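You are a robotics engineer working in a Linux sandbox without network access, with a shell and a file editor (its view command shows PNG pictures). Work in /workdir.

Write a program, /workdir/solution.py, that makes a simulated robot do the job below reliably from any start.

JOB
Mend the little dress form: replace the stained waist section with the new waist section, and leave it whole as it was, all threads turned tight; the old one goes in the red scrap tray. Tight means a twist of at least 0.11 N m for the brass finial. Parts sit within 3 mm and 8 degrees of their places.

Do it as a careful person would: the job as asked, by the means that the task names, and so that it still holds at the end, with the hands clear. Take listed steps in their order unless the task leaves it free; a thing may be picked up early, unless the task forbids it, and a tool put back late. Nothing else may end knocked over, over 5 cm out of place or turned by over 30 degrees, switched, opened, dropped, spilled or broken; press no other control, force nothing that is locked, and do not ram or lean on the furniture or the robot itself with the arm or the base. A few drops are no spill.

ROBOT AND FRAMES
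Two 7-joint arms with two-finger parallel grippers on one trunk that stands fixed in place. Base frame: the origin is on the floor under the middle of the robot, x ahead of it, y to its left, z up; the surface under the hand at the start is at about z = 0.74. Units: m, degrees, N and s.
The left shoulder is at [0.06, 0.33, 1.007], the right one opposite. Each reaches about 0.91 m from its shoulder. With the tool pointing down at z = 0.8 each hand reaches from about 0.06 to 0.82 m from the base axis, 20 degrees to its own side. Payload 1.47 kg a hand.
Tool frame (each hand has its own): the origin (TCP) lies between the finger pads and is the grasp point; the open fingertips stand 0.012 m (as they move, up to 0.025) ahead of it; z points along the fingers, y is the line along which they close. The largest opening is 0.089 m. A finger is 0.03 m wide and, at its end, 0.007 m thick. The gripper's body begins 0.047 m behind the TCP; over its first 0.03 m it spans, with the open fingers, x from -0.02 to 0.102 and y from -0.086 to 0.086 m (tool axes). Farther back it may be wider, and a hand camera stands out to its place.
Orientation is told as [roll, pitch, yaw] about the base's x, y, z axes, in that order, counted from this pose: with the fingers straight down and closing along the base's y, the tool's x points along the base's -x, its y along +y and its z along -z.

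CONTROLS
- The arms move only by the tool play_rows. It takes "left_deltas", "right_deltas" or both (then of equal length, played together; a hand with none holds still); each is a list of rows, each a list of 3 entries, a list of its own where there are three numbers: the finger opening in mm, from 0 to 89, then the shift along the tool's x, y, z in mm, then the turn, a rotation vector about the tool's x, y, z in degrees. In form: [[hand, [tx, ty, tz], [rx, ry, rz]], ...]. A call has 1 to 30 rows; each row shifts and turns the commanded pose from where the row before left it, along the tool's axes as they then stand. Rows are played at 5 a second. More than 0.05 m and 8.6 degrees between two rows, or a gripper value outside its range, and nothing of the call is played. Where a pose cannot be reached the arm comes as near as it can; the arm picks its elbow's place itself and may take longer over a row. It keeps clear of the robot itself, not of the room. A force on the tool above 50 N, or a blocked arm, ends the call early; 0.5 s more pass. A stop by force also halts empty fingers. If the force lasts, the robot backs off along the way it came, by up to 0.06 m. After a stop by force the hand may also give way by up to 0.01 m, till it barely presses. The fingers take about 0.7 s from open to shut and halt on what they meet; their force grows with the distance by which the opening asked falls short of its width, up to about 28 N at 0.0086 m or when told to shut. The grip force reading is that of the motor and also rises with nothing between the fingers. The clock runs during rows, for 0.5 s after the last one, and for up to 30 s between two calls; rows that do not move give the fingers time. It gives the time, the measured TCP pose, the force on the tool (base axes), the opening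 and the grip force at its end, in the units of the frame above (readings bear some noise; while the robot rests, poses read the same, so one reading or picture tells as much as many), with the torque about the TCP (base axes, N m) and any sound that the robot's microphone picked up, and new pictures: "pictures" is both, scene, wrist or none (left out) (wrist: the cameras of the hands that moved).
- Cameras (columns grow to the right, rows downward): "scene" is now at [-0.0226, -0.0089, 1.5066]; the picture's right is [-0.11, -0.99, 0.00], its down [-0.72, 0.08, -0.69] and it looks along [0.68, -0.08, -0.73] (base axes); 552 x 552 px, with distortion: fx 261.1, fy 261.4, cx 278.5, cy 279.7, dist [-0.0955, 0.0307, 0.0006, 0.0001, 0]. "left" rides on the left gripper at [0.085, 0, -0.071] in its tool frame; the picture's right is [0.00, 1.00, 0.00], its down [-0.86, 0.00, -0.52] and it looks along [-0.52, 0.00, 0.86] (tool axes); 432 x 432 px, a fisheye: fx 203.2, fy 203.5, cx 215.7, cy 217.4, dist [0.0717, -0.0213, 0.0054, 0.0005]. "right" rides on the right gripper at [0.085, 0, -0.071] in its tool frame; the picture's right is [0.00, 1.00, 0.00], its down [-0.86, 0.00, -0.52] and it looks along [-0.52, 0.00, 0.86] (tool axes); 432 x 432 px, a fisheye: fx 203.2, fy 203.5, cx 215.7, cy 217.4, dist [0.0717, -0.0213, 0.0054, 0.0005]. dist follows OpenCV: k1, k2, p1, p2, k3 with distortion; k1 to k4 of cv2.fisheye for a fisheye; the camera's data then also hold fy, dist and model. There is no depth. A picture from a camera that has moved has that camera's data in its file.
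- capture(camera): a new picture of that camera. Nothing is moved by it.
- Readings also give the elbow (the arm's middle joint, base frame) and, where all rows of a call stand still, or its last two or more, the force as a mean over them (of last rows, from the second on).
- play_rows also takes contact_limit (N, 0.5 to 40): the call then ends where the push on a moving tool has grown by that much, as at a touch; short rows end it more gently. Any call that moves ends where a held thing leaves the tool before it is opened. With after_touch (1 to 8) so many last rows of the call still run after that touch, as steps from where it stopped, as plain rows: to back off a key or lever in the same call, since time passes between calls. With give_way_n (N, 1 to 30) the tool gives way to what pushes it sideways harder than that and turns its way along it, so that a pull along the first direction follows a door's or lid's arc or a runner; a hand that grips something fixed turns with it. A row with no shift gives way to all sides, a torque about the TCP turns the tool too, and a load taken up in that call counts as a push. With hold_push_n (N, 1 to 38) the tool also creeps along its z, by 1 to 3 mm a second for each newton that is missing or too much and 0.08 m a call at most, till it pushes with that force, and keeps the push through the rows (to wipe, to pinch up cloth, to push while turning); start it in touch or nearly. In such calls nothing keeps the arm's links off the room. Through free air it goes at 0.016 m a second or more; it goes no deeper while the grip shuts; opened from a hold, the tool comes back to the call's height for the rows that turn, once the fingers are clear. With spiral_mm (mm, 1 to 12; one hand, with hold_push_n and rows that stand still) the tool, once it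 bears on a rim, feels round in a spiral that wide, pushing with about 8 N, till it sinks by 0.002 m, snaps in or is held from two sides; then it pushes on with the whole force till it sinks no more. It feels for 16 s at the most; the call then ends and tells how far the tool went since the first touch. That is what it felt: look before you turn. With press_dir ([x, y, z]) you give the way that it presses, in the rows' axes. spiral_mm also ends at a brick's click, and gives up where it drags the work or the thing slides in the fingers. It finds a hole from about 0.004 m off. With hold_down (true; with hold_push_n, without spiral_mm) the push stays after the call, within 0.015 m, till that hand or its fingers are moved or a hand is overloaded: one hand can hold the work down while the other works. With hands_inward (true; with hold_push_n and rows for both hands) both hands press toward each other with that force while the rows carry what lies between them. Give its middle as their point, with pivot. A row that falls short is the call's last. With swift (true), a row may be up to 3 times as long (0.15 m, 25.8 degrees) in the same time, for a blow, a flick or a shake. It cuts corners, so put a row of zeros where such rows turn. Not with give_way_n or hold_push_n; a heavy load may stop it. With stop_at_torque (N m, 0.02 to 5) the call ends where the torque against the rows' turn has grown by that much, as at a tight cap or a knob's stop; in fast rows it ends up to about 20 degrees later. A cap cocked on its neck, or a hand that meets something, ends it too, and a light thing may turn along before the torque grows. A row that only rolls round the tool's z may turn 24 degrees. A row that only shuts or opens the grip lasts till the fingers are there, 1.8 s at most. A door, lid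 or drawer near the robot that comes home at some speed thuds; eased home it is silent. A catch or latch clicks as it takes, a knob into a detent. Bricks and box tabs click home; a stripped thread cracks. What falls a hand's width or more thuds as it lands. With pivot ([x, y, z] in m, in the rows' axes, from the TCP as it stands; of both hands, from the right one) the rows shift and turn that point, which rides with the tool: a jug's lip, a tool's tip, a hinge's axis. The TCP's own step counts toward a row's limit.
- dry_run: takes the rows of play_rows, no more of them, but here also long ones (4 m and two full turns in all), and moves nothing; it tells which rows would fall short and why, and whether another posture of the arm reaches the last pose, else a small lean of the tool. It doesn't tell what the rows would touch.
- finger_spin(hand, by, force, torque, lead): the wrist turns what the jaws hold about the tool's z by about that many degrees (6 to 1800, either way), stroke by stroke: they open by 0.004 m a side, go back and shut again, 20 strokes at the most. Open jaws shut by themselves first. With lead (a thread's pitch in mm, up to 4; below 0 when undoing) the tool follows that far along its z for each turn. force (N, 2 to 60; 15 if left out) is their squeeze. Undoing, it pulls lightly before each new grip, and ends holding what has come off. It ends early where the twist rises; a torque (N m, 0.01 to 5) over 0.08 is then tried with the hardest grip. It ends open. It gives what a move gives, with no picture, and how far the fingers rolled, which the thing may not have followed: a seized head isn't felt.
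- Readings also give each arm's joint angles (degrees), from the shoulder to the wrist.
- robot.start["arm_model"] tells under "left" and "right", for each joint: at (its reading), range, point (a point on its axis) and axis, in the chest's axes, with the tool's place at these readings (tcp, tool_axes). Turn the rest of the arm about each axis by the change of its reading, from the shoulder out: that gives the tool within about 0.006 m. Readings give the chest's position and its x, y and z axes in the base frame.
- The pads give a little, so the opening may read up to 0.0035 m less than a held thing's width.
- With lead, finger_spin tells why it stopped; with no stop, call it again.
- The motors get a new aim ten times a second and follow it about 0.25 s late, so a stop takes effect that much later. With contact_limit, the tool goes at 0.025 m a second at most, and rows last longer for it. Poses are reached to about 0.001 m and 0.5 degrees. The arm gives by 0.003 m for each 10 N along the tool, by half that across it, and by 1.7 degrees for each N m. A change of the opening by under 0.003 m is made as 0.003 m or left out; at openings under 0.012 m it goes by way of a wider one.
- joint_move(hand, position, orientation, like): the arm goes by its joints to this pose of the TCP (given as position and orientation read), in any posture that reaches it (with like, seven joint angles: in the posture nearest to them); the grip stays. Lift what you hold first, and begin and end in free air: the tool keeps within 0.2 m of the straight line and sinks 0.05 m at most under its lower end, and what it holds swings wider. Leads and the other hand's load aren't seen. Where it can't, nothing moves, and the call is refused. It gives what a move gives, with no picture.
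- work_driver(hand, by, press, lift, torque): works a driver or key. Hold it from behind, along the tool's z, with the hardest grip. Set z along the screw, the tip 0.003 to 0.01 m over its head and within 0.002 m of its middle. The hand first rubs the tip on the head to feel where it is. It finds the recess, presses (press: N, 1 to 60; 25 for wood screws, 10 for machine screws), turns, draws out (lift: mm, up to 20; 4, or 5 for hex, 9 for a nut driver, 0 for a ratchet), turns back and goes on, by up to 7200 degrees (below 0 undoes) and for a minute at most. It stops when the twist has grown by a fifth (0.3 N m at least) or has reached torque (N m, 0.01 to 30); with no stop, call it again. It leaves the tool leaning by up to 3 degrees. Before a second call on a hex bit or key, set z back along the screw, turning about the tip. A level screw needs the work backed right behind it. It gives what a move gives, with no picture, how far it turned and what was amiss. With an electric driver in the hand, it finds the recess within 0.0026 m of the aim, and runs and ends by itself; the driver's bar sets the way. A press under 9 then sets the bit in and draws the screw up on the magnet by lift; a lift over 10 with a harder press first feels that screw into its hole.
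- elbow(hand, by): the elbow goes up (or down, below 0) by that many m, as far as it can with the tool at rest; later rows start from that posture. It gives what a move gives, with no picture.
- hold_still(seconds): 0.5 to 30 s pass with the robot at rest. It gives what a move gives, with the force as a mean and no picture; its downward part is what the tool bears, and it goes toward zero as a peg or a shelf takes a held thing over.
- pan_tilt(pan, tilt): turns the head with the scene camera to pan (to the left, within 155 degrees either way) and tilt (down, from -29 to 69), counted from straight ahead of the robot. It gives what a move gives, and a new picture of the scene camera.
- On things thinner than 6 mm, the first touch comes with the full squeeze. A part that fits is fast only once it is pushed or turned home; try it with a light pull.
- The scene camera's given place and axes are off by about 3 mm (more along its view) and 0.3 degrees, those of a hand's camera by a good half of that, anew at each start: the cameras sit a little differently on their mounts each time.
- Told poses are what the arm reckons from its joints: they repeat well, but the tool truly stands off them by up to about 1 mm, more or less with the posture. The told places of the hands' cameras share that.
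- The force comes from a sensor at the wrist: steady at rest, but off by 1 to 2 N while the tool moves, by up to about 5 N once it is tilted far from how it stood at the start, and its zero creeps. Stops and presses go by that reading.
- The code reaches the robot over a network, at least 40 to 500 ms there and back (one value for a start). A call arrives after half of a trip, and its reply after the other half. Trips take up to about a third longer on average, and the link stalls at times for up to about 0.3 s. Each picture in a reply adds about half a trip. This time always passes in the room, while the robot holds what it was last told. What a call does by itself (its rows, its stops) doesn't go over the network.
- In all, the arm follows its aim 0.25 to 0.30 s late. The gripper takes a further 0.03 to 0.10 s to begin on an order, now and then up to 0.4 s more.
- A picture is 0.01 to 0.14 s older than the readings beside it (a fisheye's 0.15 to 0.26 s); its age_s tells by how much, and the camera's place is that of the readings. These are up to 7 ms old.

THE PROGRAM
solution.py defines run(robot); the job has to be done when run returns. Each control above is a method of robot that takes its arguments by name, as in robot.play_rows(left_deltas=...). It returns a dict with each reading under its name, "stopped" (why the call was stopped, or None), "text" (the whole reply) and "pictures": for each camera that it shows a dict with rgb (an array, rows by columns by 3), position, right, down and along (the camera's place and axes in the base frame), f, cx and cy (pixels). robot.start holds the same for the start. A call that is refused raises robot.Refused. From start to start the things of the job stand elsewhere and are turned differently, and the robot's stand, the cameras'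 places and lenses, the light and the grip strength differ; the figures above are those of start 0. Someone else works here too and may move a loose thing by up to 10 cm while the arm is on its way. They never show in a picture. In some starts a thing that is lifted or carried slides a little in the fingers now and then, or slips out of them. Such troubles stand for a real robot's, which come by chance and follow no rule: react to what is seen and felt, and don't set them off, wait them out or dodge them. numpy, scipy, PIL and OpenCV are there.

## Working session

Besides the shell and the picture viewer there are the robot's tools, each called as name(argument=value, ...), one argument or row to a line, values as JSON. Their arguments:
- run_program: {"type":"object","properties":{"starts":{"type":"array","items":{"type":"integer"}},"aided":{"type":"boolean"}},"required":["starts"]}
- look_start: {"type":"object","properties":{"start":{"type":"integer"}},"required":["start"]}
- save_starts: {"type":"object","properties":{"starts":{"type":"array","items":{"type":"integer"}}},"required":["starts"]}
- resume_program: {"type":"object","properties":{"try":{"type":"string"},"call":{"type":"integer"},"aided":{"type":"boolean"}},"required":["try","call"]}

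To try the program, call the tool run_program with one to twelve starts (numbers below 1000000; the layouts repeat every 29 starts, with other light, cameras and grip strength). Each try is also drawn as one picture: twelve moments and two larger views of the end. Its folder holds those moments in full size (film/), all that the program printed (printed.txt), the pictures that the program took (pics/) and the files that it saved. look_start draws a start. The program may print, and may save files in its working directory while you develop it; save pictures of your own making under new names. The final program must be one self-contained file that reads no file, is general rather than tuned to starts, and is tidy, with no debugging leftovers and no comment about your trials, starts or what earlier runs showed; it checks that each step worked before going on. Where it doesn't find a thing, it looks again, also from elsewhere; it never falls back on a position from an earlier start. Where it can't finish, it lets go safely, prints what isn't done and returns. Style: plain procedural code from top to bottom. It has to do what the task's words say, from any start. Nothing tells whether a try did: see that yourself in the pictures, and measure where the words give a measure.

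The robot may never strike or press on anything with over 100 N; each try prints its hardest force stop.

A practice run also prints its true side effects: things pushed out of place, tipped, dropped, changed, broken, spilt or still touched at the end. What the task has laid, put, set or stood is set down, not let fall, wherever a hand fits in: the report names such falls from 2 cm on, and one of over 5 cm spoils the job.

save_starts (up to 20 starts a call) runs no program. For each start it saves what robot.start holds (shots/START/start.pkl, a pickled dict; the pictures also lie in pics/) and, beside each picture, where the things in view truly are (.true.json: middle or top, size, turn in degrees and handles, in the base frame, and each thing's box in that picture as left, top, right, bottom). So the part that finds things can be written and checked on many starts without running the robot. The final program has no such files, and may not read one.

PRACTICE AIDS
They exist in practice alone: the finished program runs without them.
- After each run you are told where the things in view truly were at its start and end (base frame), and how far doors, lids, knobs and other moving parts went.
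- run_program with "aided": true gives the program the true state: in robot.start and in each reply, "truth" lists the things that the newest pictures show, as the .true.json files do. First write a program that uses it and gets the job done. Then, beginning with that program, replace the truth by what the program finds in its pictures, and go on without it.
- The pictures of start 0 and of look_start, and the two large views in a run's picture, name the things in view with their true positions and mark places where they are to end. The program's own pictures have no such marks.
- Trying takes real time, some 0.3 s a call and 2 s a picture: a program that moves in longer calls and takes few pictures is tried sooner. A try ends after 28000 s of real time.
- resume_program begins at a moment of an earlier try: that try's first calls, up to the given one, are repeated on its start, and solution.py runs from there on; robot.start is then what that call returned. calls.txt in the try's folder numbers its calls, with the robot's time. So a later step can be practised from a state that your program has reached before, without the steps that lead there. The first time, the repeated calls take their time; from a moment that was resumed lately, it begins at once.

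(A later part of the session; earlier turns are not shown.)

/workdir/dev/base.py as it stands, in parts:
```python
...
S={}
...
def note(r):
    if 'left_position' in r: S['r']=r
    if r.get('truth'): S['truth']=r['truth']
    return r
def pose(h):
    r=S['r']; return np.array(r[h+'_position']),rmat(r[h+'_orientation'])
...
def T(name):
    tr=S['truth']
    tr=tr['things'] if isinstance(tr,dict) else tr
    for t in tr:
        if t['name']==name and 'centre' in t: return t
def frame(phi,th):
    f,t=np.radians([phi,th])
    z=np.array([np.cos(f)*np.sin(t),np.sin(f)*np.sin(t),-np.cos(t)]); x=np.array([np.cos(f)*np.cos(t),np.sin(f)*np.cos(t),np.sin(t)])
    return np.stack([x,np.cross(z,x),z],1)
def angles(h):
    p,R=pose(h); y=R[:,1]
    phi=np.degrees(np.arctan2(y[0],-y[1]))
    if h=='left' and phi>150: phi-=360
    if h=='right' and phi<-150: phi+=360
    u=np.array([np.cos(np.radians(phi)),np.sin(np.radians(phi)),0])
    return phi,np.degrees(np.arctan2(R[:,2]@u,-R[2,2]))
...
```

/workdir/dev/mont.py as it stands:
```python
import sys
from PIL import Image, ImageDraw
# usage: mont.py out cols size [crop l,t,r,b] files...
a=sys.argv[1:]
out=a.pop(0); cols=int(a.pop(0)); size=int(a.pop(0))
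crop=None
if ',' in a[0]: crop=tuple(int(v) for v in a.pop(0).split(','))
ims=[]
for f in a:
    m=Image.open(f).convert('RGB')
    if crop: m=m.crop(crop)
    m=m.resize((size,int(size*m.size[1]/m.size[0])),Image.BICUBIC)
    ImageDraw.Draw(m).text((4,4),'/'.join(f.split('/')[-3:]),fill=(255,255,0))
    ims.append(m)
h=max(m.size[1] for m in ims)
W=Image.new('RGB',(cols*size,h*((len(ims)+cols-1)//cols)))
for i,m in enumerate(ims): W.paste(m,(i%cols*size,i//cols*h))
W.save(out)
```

View /tmp/a.png

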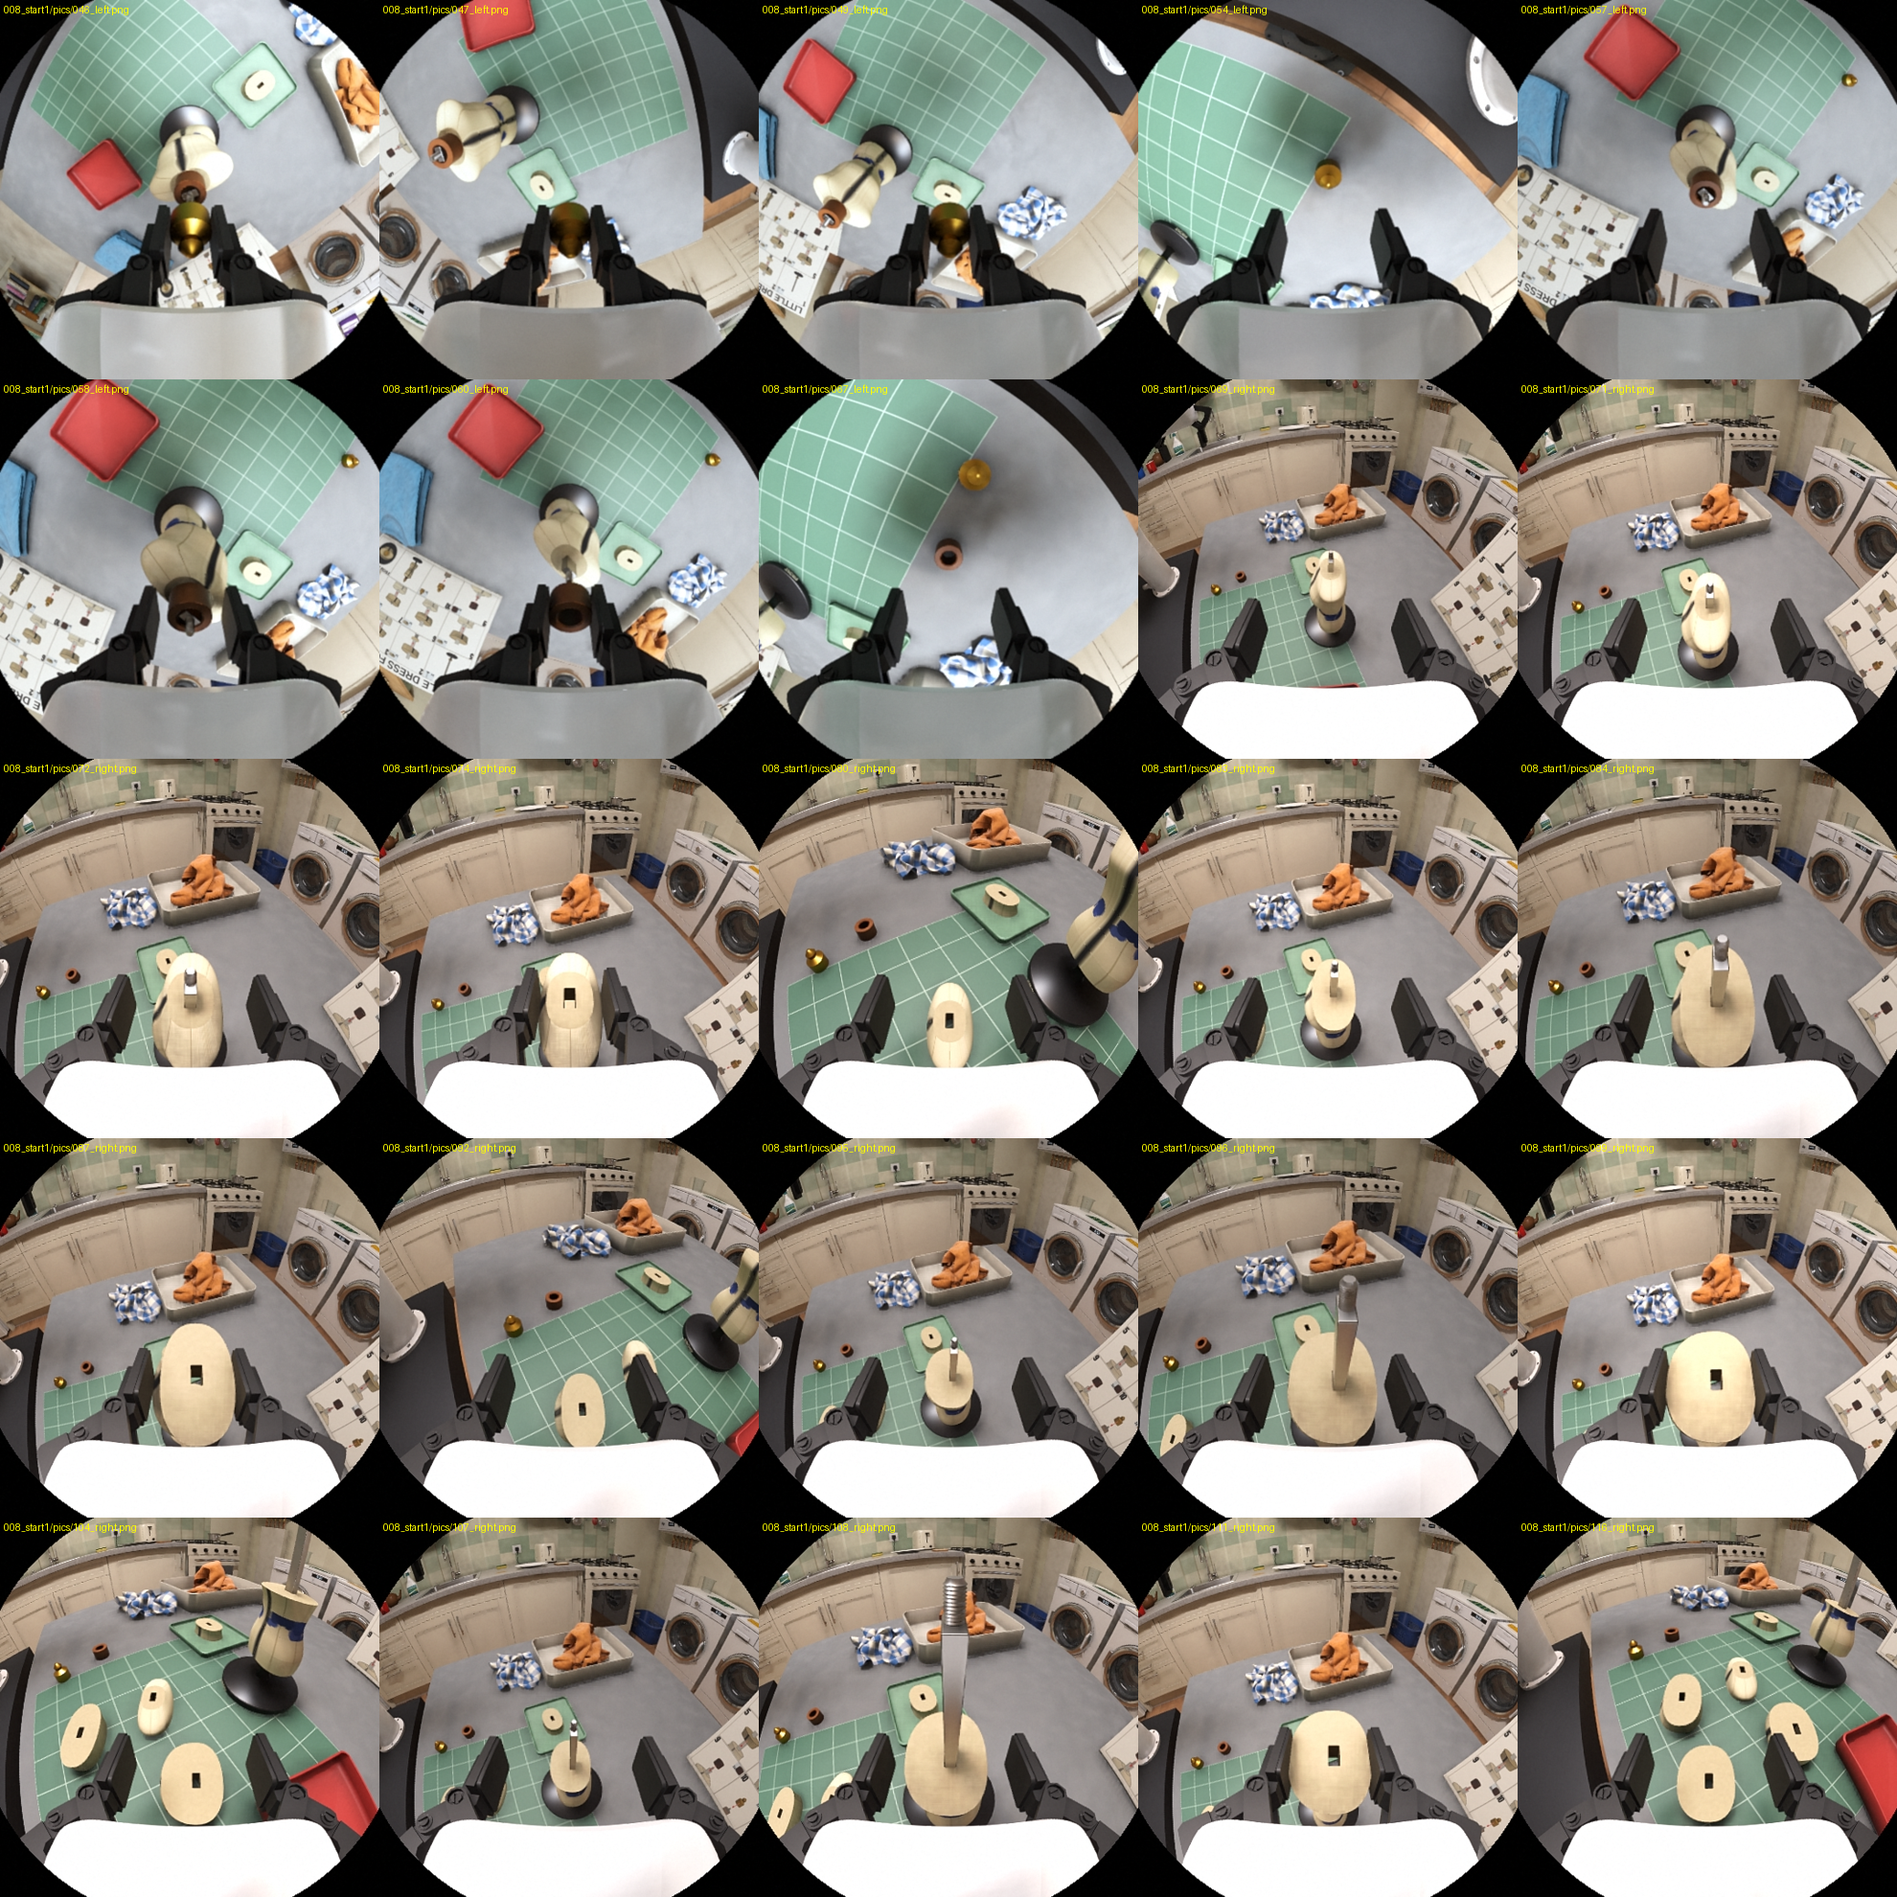

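```bash
cd /workdir; P=runs/008_start1/pics; python3 dev/mont.py /tmp/a.png 4 490 156,170,276,330 $P/046_left.png $P/058_left.png $P/060_left.png $P/072_right.png $P/074_right.png $P/084_right.png $P/087_right.png $P/099_right.png $P/107_right.png $P/111_right.png $P/119_right.png $P/096_right.png
```

```text
(no output)
```

View /tmp/a.png

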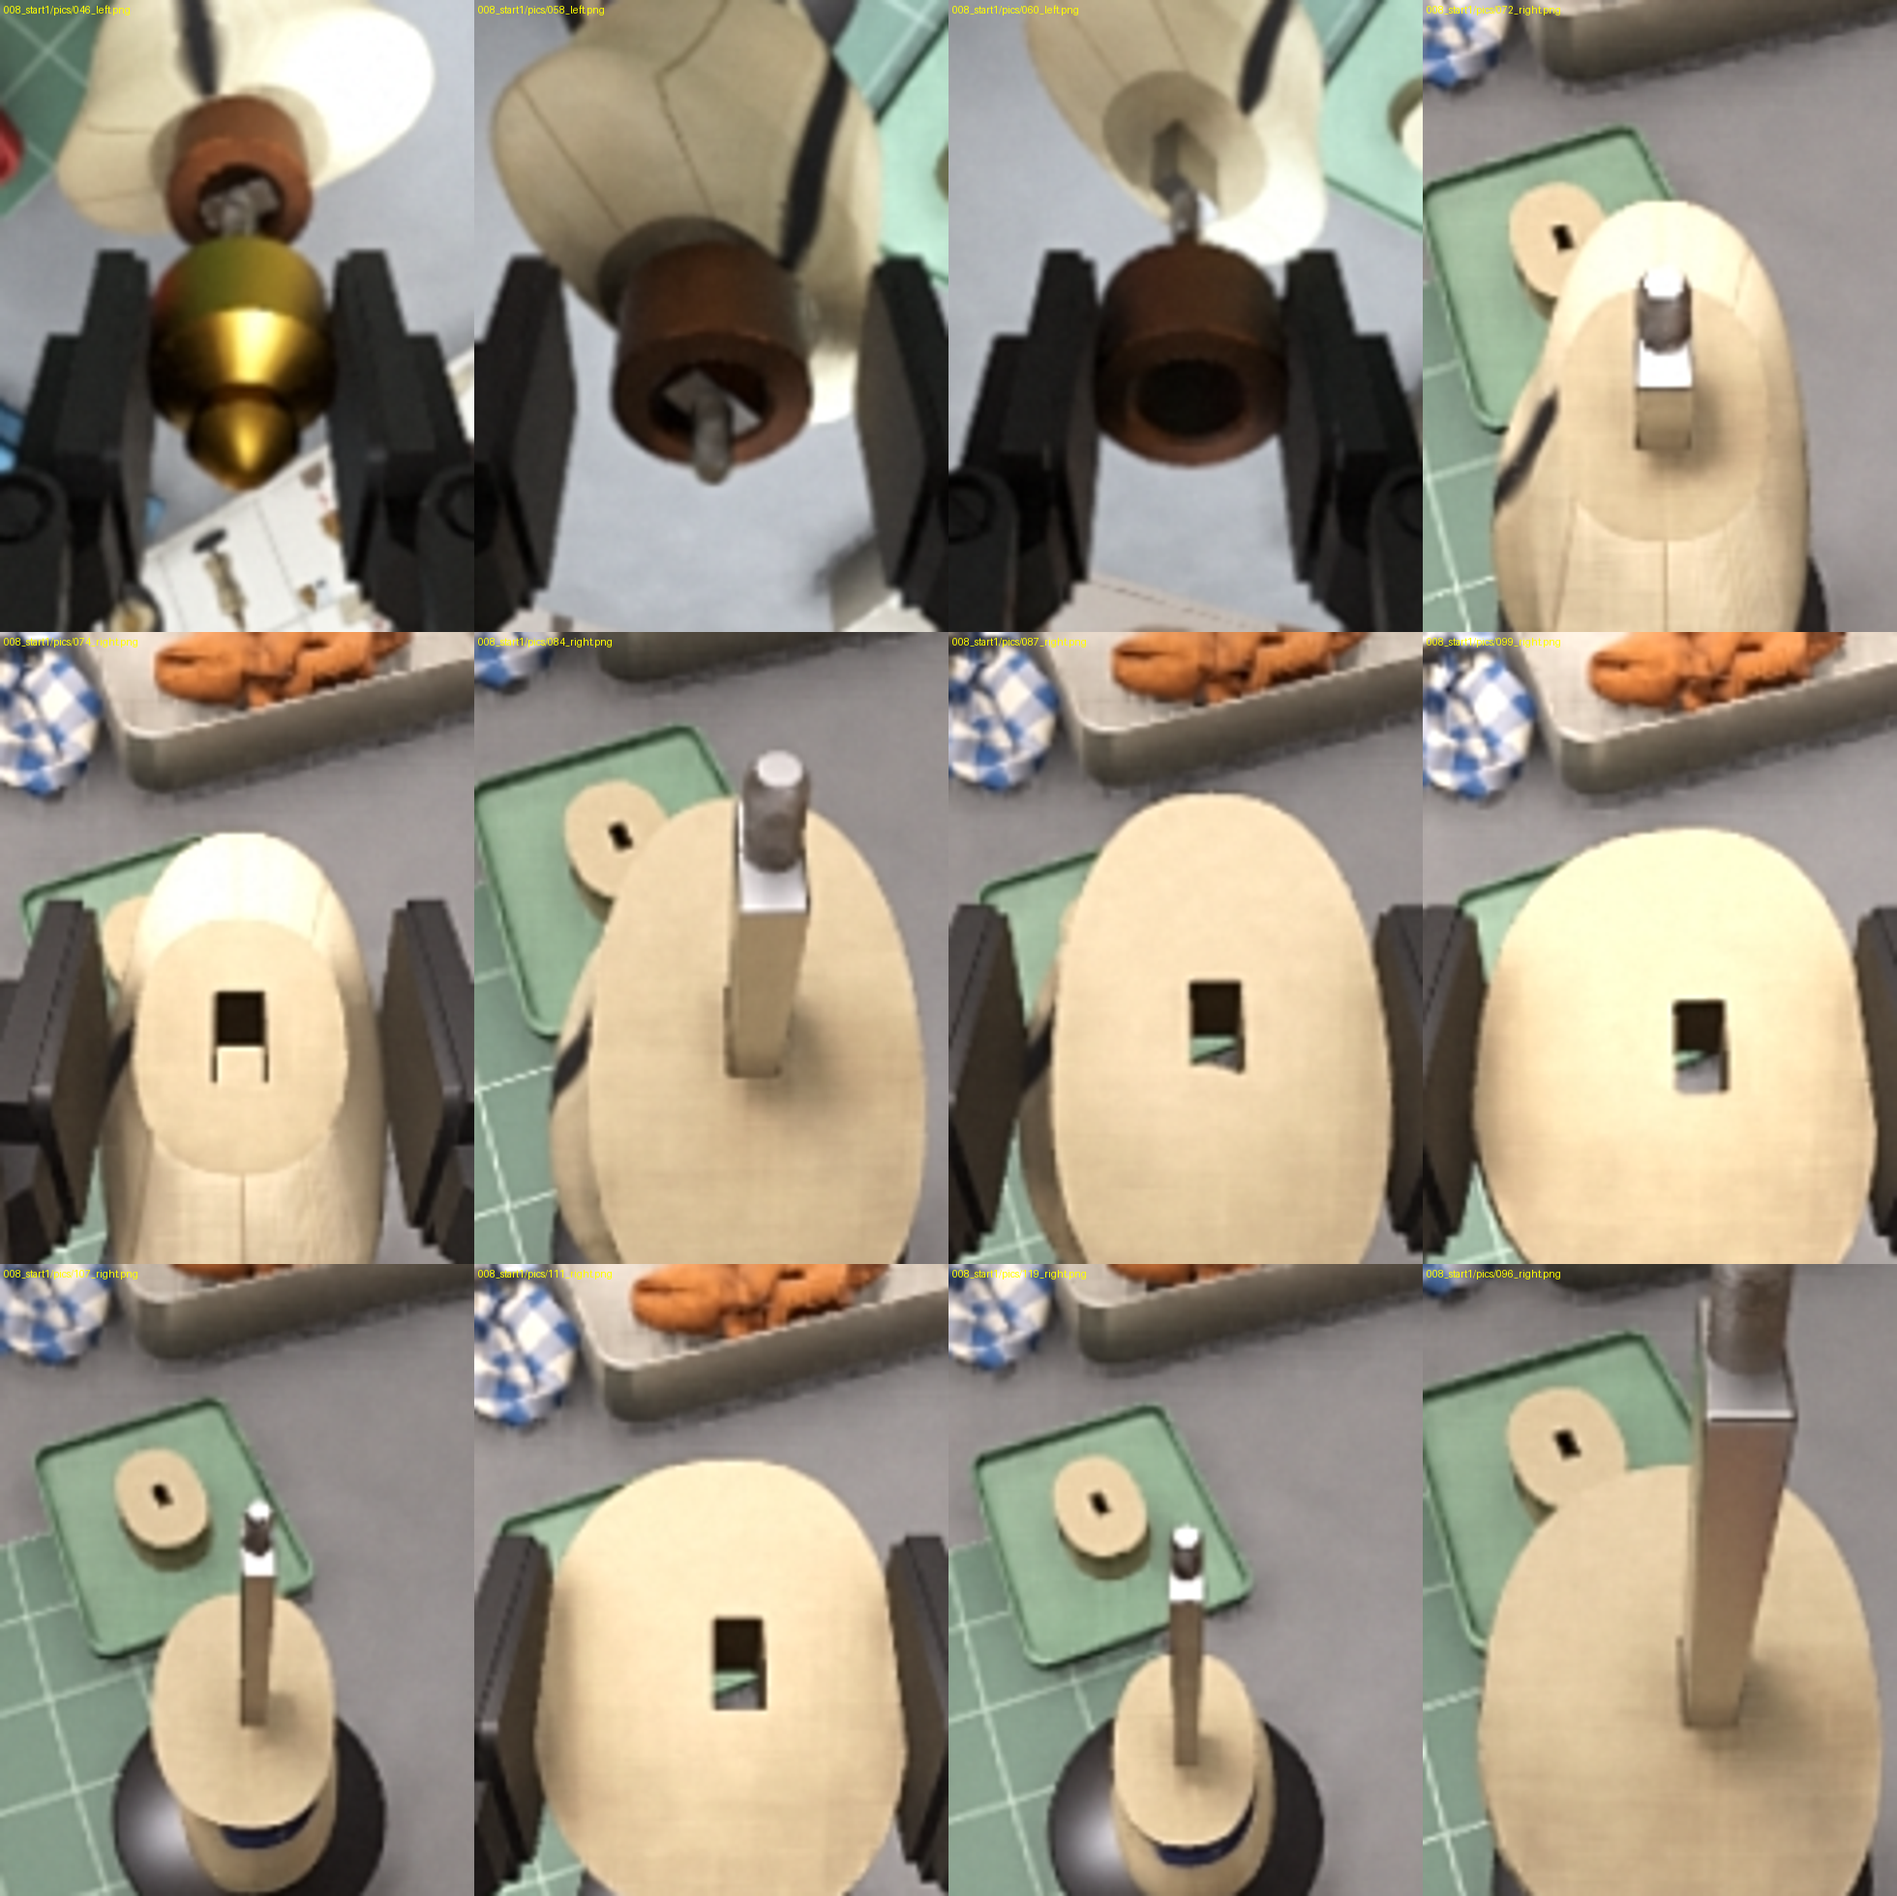

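```bash
cd /workdir; P=runs/008_start1/pics; python3 dev/mont.py /tmp/b.png 3 660 $P/074_scene.png $P/080_scene.png $P/099_scene.png $P/111_scene.png $P/119_scene.png $P/108_right.png
```

```text
(no output)
```

View /tmp/b.png

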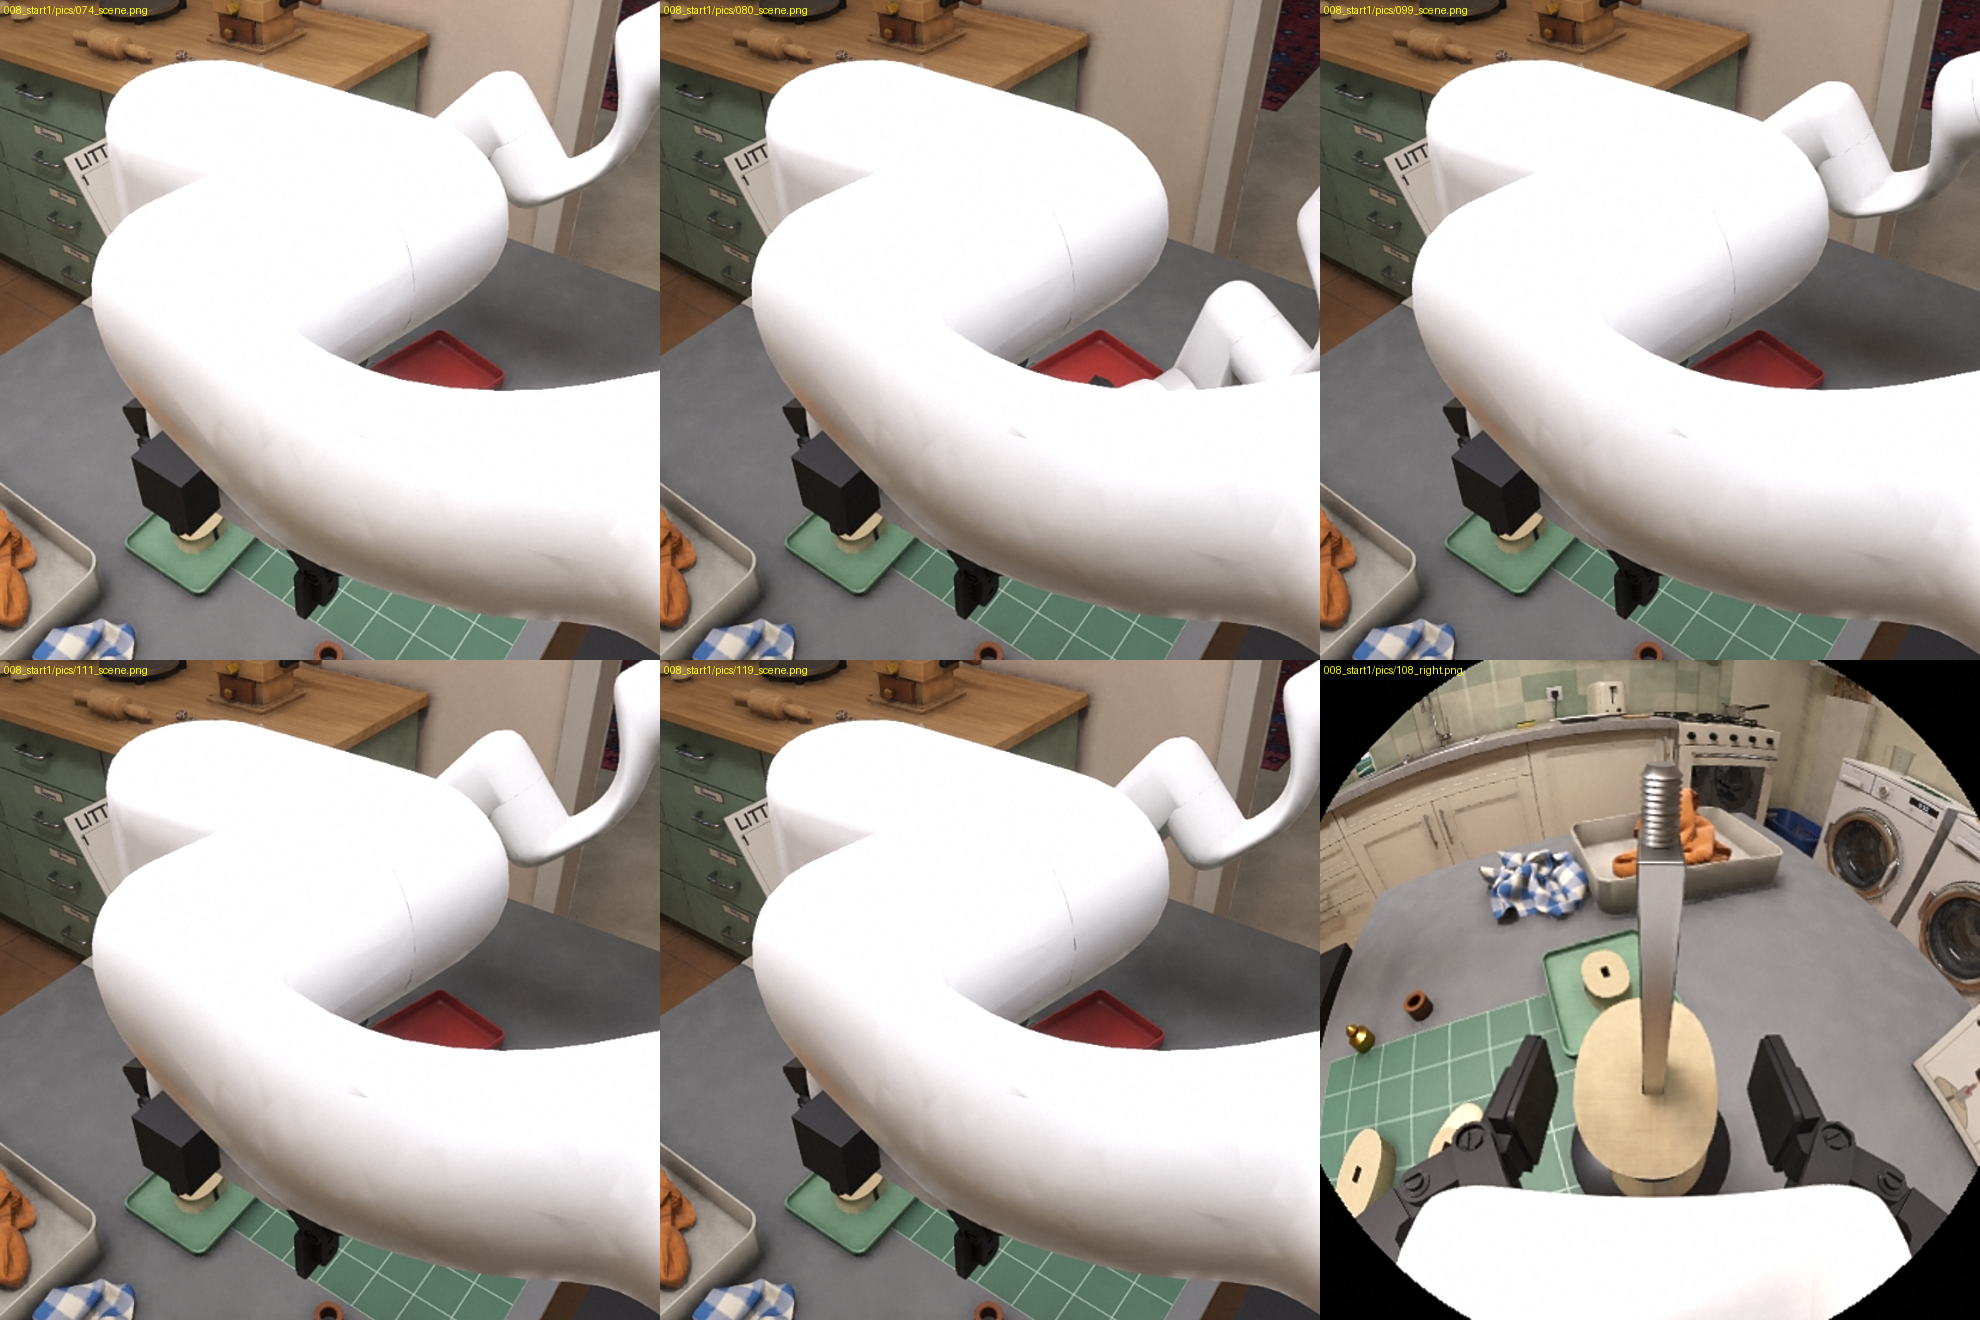

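```bash
cd /workdir; cat > dev/e4.py <<'EOF'
import time
C={}
def cgo(robot,h,p,phi,th,gap,step=0.04,turn=7.5,still=0,dry=False,**kw):
    p0,f0,t0=C[h]; p=np.array(p,float)
    n=int(max(1,np.ceil(np.linalg.norm(p-p0)/step),np.ceil(np.hypot(phi-f0,th-t0)/turn)))
    rows=[];P=p0;R=frame(f0,t0)
    for i in range(1,n+1):
        P1=p0+(p-p0)*i/n; R1=frame(f0+(phi-f0)*i/n,t0+(th-t0)*i/n)
        rows.append([float(gap),(R.T@(P1-P)*1000).tolist(),Rot.from_matrix(R.T@R1).as_rotvec(degrees=True).tolist()])
        P,R=P1,R1
    rows+=[[float(gap),[0,0,0],[0,0,0]]]*still
    if dry: return robot.dry_run(**{h+'_deltas':rows})
    r=note(robot.play_rows(**{h+'_deltas':rows},**kw))
    C[h]=(p,phi,th)
    return r
def err(h,tag):
    p,R=pose(h); c,f,t=C[h]
    print(tag,S['r']['t'],np.round((p-c)*1000,1),np.round(Rot.from_matrix(R@frame(f,t).T).as_rotvec(degrees=True),2),S['r'][h+'_ft_force'],S['r']['stopped'])
def run(robot):
    note(robot.start)
    for h in ('left','right'): C[h]=(pose(h)[0],)+angles(h)
    print(C)
    cgo(robot,'right',[0.3,-0.3,1.1],150,0,89)
    h='left'
    cgo(robot,h,[0.4,0.2,1.05],-90,60,50); err(h,'big')
    for i in range(3):
        note(robot.hold_still(seconds=0.5)); err(h,'hold')
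    for d in ([0.3,0,0],[0.3,0,0],[0.3,0,0],[-0.5,0,0],[0,0.5,0],[0,0.5,0],[0,-1,0],[0,0,-1],[0,0,-3],[2,0,0],[0,0,30],[0,30,0],[0,-30,-30]):
        cgo(robot,h,C[h][0]+np.array(d)/1000,-90,60,50); err(h,str(d))
        cgo(robot,h,C[h][0],-90,60,50,still=1); err(h,'    still')
    r=cgo(robot,h,[0.3,0.1,0.766],-90,60,50,dry=True); print({k:v for k,v in r.items() if k not in('truth',)})
    r=cgo(robot,h,[0.25,0.2,0.766],-30,60,50,dry=True); print({k:v for k,v in r.items() if k not in('truth',)})
    r=cgo(robot,h,[0.9,0.0,1.0],-90,60,50,dry=True); print({k:v for k,v in r.items() if k not in('truth',)})
    cgo(robot,h,[0.38,0.1,1.05],-180,0,50,still=1); err(h,'down')
    cgo(robot,'right',[0.38,-0.12,1.06],90,90,50,still=2); err('right','look')
    robot.capture(camera='right')
    cgo(robot,h,[0.38,0.1,1.05],-90,0,89,still=2); err(h,'down')
    robot.capture(camera='right')
    try: print(robot.elbow(hand='left',by=0.05)['text'])
    except robot.Refused as e: print('refused',e)
EOF
cat dev/base.py dev/e4.py > solution.py
```

```text
(no output)
```

run_program(
  starts=[7],
  aided=true,
)

```text
start 7: the program ran to its end; ended at 46 s after 40 calls; force stops 0; side effects: none; picture: runs/009_start7/film.png
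truly, at the start (base frame, m): dress form foot middle [0.664, 0.09, 0.86], turned -104.0 degrees; seat section middle [0.666, 0.089, 0.806], turned -105.0 degrees; hip section middle [0.666, 0.089, 0.828], turned -105.0 degrees; new waist section middle [0.53, 0.262, 0.755], turned -84.0 degrees; rib section middle [0.661, 0.091, 0.872], turned -105.0 degrees; bust section middle [0.659, 0.091, 0.894], turned -105.0 degrees; chest section middle [0.66, 0.091, 0.916], turned -105.0 degrees; shoulder section middle [0.664, 0.09, 0.938], turned -105.0 degrees; neck block middle [0.664, 0.09, 0.959], turned -105.0 degrees; brass finial middle [0.664, 0.09, 0.986], turned -104.0 degrees; stained waist section middle [0.664, 0.09, 0.85], turned -105.0 degrees; red scrap tray top [0.572, -0.099, 0.744], turned -75.0 degrees; green spares tray middle [0.53, 0.262, 0.746], turned -84.0 degrees
truly, at the end (base frame, m): dress form foot middle [0.664, 0.09, 0.86], turned -104.0 degrees; seat section middle [0.666, 0.089, 0.806], turned -105.0 degrees; hip section middle [0.666, 0.089, 0.828], turned -105.0 degrees; new waist section middle [0.53, 0.262, 0.755], turned -84.0 degrees; rib section middle [0.661, 0.091, 0.872], turned -105.0 degrees; bust section middle [0.659, 0.091, 0.894], turned -105.0 degrees; chest section middle [0.66, 0.091, 0.916], turned -105.0 degrees; shoulder section middle [0.664, 0.09, 0.938], turned -105.0 degrees; neck block middle [0.664, 0.09, 0.959], turned -105.0 degrees; brass finial middle [0.664, 0.09, 0.986], turned -104.0 degrees; stained waist section middle [0.664, 0.09, 0.85], turned -105.0 degrees; red scrap tray top [0.572, -0.099, 0.744], turned -75.0 degrees; red scrap tray middle [0.572, -0.099, 0.752], turned -75.0 degrees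; green spares tray middle [0.53, 0.262, 0.746], turned -84.0 degrees
 [-0.   0.9  0.3] [ 0.  -0.   0.2] [0.0, -0.2, 0.4] None
[0, 0, 30] 28.4 [-0.6  0.6 -0.1] [0.1 0.  0.2] [0.1, -0.2, 0.3] None
    still 29.5 [-0.4  0.6 -0.4] [-0.    0.05  0.11] [0.2, -0.2, 0.3] None
[0, 30, 0] 30.3 [0.1 0.  0.2] [-0.    0.05  0.11] [0.0, -0.1, 0.6] None
    still 31.3 [-0.   0.  -0.1] [ 0.  -0.   0.2] [0.1, -0.3, 0.4] None
[0, -30, -30] 32.3 [-0.4  0.2 -0.7] [-0.    0.05  0.11] [0.0, -0.1, 0.2] None
    still 33.4 [-0.4  0.5 -0.3] [ 0.  -0.   0.2] [0.0, -0.1, 0.6] None
{'stopped': None, 'text': 'every row is in reach', 'every row is in reach': '', 'pictures': {}}
{'stopped': None, 'text': 'left hand would fall short: row 4, 5, 6, 7, 8 (row 4: joint 4 at its end (1 is at the shoulder); short by 0.01 m and 2.0 degrees; no clear posture reaches the last pose from here; it does with the tool turned by [13.0, -8.0, 26.0] degrees about the base axes)', 'left hand would fall short': 'row 4, 5, 6, 7, 8 (row 4: joint 4 at its end (1 is at the shoulder); short by 0.01 m and 2.0 degrees; no clear posture reaches the last pose from here; it does with the tool turned by [13.0, -8.0, 26.0] degrees about the base axes)', 'pictures': {}}
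{'stopped': None, 'text': 'left hand would fall short: row 11, 12, 13, 14 (row 11: the arm is stretched; short by 0.026 m and 0.0 degrees; no clear posture reaches the last pose from here)', 'left hand would fall short': 'row 11, 12, 13, 14 (row 11: the arm is stretched; short by 0.026 m and 0.0 degrees; no clear posture reaches the last pose from here)', 'pictures': {}}
down 37.4 [-0.2 -0.2 -0.3] [ 0.2 -0.2  0. ] [0.1, 0.1, 0.2] None
look 41.4 [-0.3 -0.1  0.1] [-0.08 -0.06  0.  ] [-5.9, -0.8, -0.2] None
down 45.0 [ 0.   0.3 -0.3] [ 0.2 -0.1 -0.2] [0.2, 0.0, 0.2] None
t: 46.0
left_position: [0.38, 0.1003, 1.0497]
left_orientation: [-0.1, -0.2, 89.8]
left_ft_force: [0.1, 0.1, 0.2]
left_moment: [-0.01, 0.0, 0.0]
left_finger_gap: 0.0888
left_gripper_force: 0.0
left_joint angles: [46.9, -16.8, -9.6, 120.2, -3.1, 76.4, -51.8]
left_elbow: [0.0418, 0.362, 1.3021]
left hand out of reach, approached as far as the arm can: row 1
right_position: [0.3797, -0.1202, 1.0603]
right_orientation: [42.0, 89.9, -47.9]
right_ft_force: [-5.7, -0.7, -0.1]
right_moment: [0.01, -0.1, -0.84]
right_finger_gap: 0.05
right_gripper_force: 0.1
right_joint angles: [42.1, -23.1, -45.8, 151.1, 77.2, 79.5, -133.4]
right_elbow: [0.025, -0.4119, 1.2912]
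chest position: [0.0001, -0.0001, 1.007]
chest axes: [[1.0, 0.0, 0.0], [0.0, 1.0, 0.0], [0.0, 0.0, 1.0]]
```

```bash
cd /workdir; for d in $(ls -d runs/* | tail -1); do echo $d; cat $d/printed.txt; ls $d/pics; done
```

```text
runs/009_start7
{'left': (array([0.3523, 0.17  , 1.1228]), np.float64(-180.2001745330138), np.float64(0.1000003046169558)), 'right': (array([ 0.3755, -0.1117,  1.1639]), np.float64(180.0), np.float64(0.0))}
big 5.7 [0.2 1.  0. ] [ 0.  -0.   0.1] [0.4, -0.3, 0.4] None
hold 6.8 [0.1 0.7 0.2] [ 0.  -0.   0.2] [0.1, -0.4, 0.4] None
hold 7.9 [0.1 0.7 0.1] [ 0.  -0.   0.2] [0.1, -0.3, 0.4] None
hold 9.0 [0.1 0.7 0.1] [ 0.  -0.   0.2] [0.3, -0.2, 0.4] None
[0.3, 0, 0] 9.8 [-0.2  0.7  0.1] [ 0.  -0.   0.2] [0.3, -0.3, 0.4] None
    still 10.8 [-0.2  0.7  0.1] [ 0.  -0.   0.2] [0.3, -0.3, 0.3] None
[0.3, 0, 0] 11.8 [0.4 0.1 0.1] [0.1  0.05 0.21] [0.0, -0.5, 0.5] None
    still 12.8 [0.1 0.  0.2] [-0.    0.05  0.11] [0.0, -0.2, 0.5] None
[0.3, 0, 0] 13.6 [-0.1  0.   0.2] [-0.    0.05  0.11] [0.0, -0.2, 0.4] None
    still 14.7 [-0.2 -0.1  0.2] [-0.    0.05  0.11] [0.1, -0.3, 0.4] None
[-0.5, 0, 0] 15.5 [0.4 0.  0.2] [-0.    0.05  0.11] [0.1, -0.3, 0.3] None
    still 16.5 [0.4 0.  0.2] [-0.    0.05  0.11] [0.1, -0.4, 0.4] None
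[0, 0.5, 0] 17.3 [-0.1  0.1 -0.2] [-0.    0.05  0.11] [0.1, -0.2, 0.2] None
    still 18.3 [-0.   0.1 -0.1] [ 0.  -0.   0.2] [0.1, -0.3, 0.5] None
[0, 0.5, 0] 19.2 [0.6 0.3 0.4] [ 0.  -0.   0.2] [-0.1, -0.3, 0.5] None
    still 20.2 [0.6 0.3 0.2] [ 0.  -0.   0.2] [0.0, -0.3, 0.4] None
[0, -1, 0] 21.0 [-0.2  0.6  0.2] [-0.    0.05  0.11] [0.1, -0.3, 0.4] None
    still 22.0 [-0.2  0.6  0.3] [ 0.  -0.   0.2] [0.0, -0.5, 0.6] None
[0, 0, -1] 22.9 [-0.2  0.6  0.2] [-0.    0.05  0.11] [0.1, -0.2, 0.5] None
    still 23.9 [-0.2  0.6  0.3] [ 0.  -0.   0.2] [-0.1, -0.3, 0.3] None
[0, 0, -3] 24.7 [-0.3  0.4 -0.1] [-0.    0.05  0.11] [0.1, -0.3, 0.4] None
    still 25.8 [-0.2  0.5  0.1] [ 0.  -0.   0.2] [0.2, -0.1, 0.4] None
[2, 0, 0] 26.6 [0.2 0.9 0.5] [ 0.  -0.   0.1] [0.0, -0.3, 0.5] None
    still 27.6 [-0.   0.9  0.3] [ 0.  -0.   0.2] [0.0, -0.2, 0.4] None
[0, 0, 30] 28.4 [-0.6  0.6 -0.1] [0.1 0.  0.2] [0.1, -0.2, 0.3] None
    still 29.5 [-0.4  0.6 -0.4] [-0.    0.05  0.11] [0.2, -0.2, 0.3] None
[0, 30, 0] 30.3 [0.1 0.  0.2] [-0.    0.05  0.11] [0.0, -0.1, 0.6] None
    still 31.3 [-0.   0.  -0.1] [ 0.  -0.   0.2] [0.1, -0.3, 0.4] None
[0, -30, -30] 32.3 [-0.4  0.2 -0.7] [-0.    0.05  0.11] [0.0, -0.1, 0.2] None
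    still 33.4 [-0.4  0.5 -0.3] [ 0.  -0.   0.2] [0.0, -0.1, 0.6] None
{'stopped': None, 'text': 'every row is in reach', 'every row is in reach': '', 'pictures': {}}
{'stopped': None, 'text': 'left hand would fall short: row 4, 5, 6, 7, 8 (row 4: joint 4 at its end (1 is at the shoulder); short by 0.01 m and 2.0 degrees; no clear posture reaches the last pose from here; it does with the tool turned by [13.0, -8.0, 26.0] degrees about the base axes)', 'left hand would fall short': 'row 4, 5, 6, 7, 8 (row 4: joint 4 at its end (1 is at the shoulder); short by 0.01 m and 2.0 degrees; no clear posture reaches the last pose from here; it does with the tool turned by [13.0, -8.0, 26.0] degrees about the base axes)', 'pictures': {}}
{'stopped': None, 'text': 'left hand would fall short: row 11, 12, 13, 14 (row 11: the arm is stretched; short by 0.026 m and 0.0 degrees; no clear posture reaches the last pose from here)', 'left hand would fall short': 'row 11, 12, 13, 14 (row 11: the arm is stretched; short by 0.026 m and 0.0 degrees; no clear posture reaches the last pose from here)', 'pictures': {}}
down 37.4 [-0.2 -0.2 -0.3] [ 0.2 -0.2  0. ] [0.1, 0.1, 0.2] None
look 41.4 [-0.3 -0.1  0.1] [-0.08 -0.06  0.  ] [-5.9, -0.8, -0.2] None
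down 45.0 [ 0.   0.3 -0.3] [ 0.2 -0.1 -0.2] [0.2, 0.0, 0.2] None
t: 46.0
left_position: [0.38, 0.1003, 1.0497]
left_orientation: [-0.1, -0.2, 89.8]
left_ft_force: [0.1, 0.1, 0.2]
left_moment: [-0.01, 0.0, 0.0]
left_finger_gap: 0.0888
left_gripper_force: 0.0
left_joint angles: [46.9, -16.8, -9.6, 120.2, -3.1, 76.4, -51.8]
left_elbow: [0.0418, 0.362, 1.3021]
left hand out of reach, approached as far as the arm can: row 1
right_position: [0.3797, -0.1202, 1.0603]
right_orientation: [42.0, 89.9, -47.9]
right_ft_force: [-5.7, -0.7, -0.1]
right_moment: [0.01, -0.1, -0.84]
right_finger_gap: 0.05
right_gripper_force: 0.1
right_joint angles: [42.1, -23.1, -45.8, 151.1, 77.2, 79.5, -133.4]
right_elbow: [0.025, -0.4119, 1.2912]
chest position: [0.0001, -0.0001, 1.007]
chest axes: [[1.0, 0.0, 0.0], [0.0, 1.0, 0.0], [0.0, 0.0, 1.0]]
000_left.json
000_left.png
000_right.json
000_right.png
000_scene.json
000_scene.png
044_right.json
044_right.png
046_right.json
046_right.png
```

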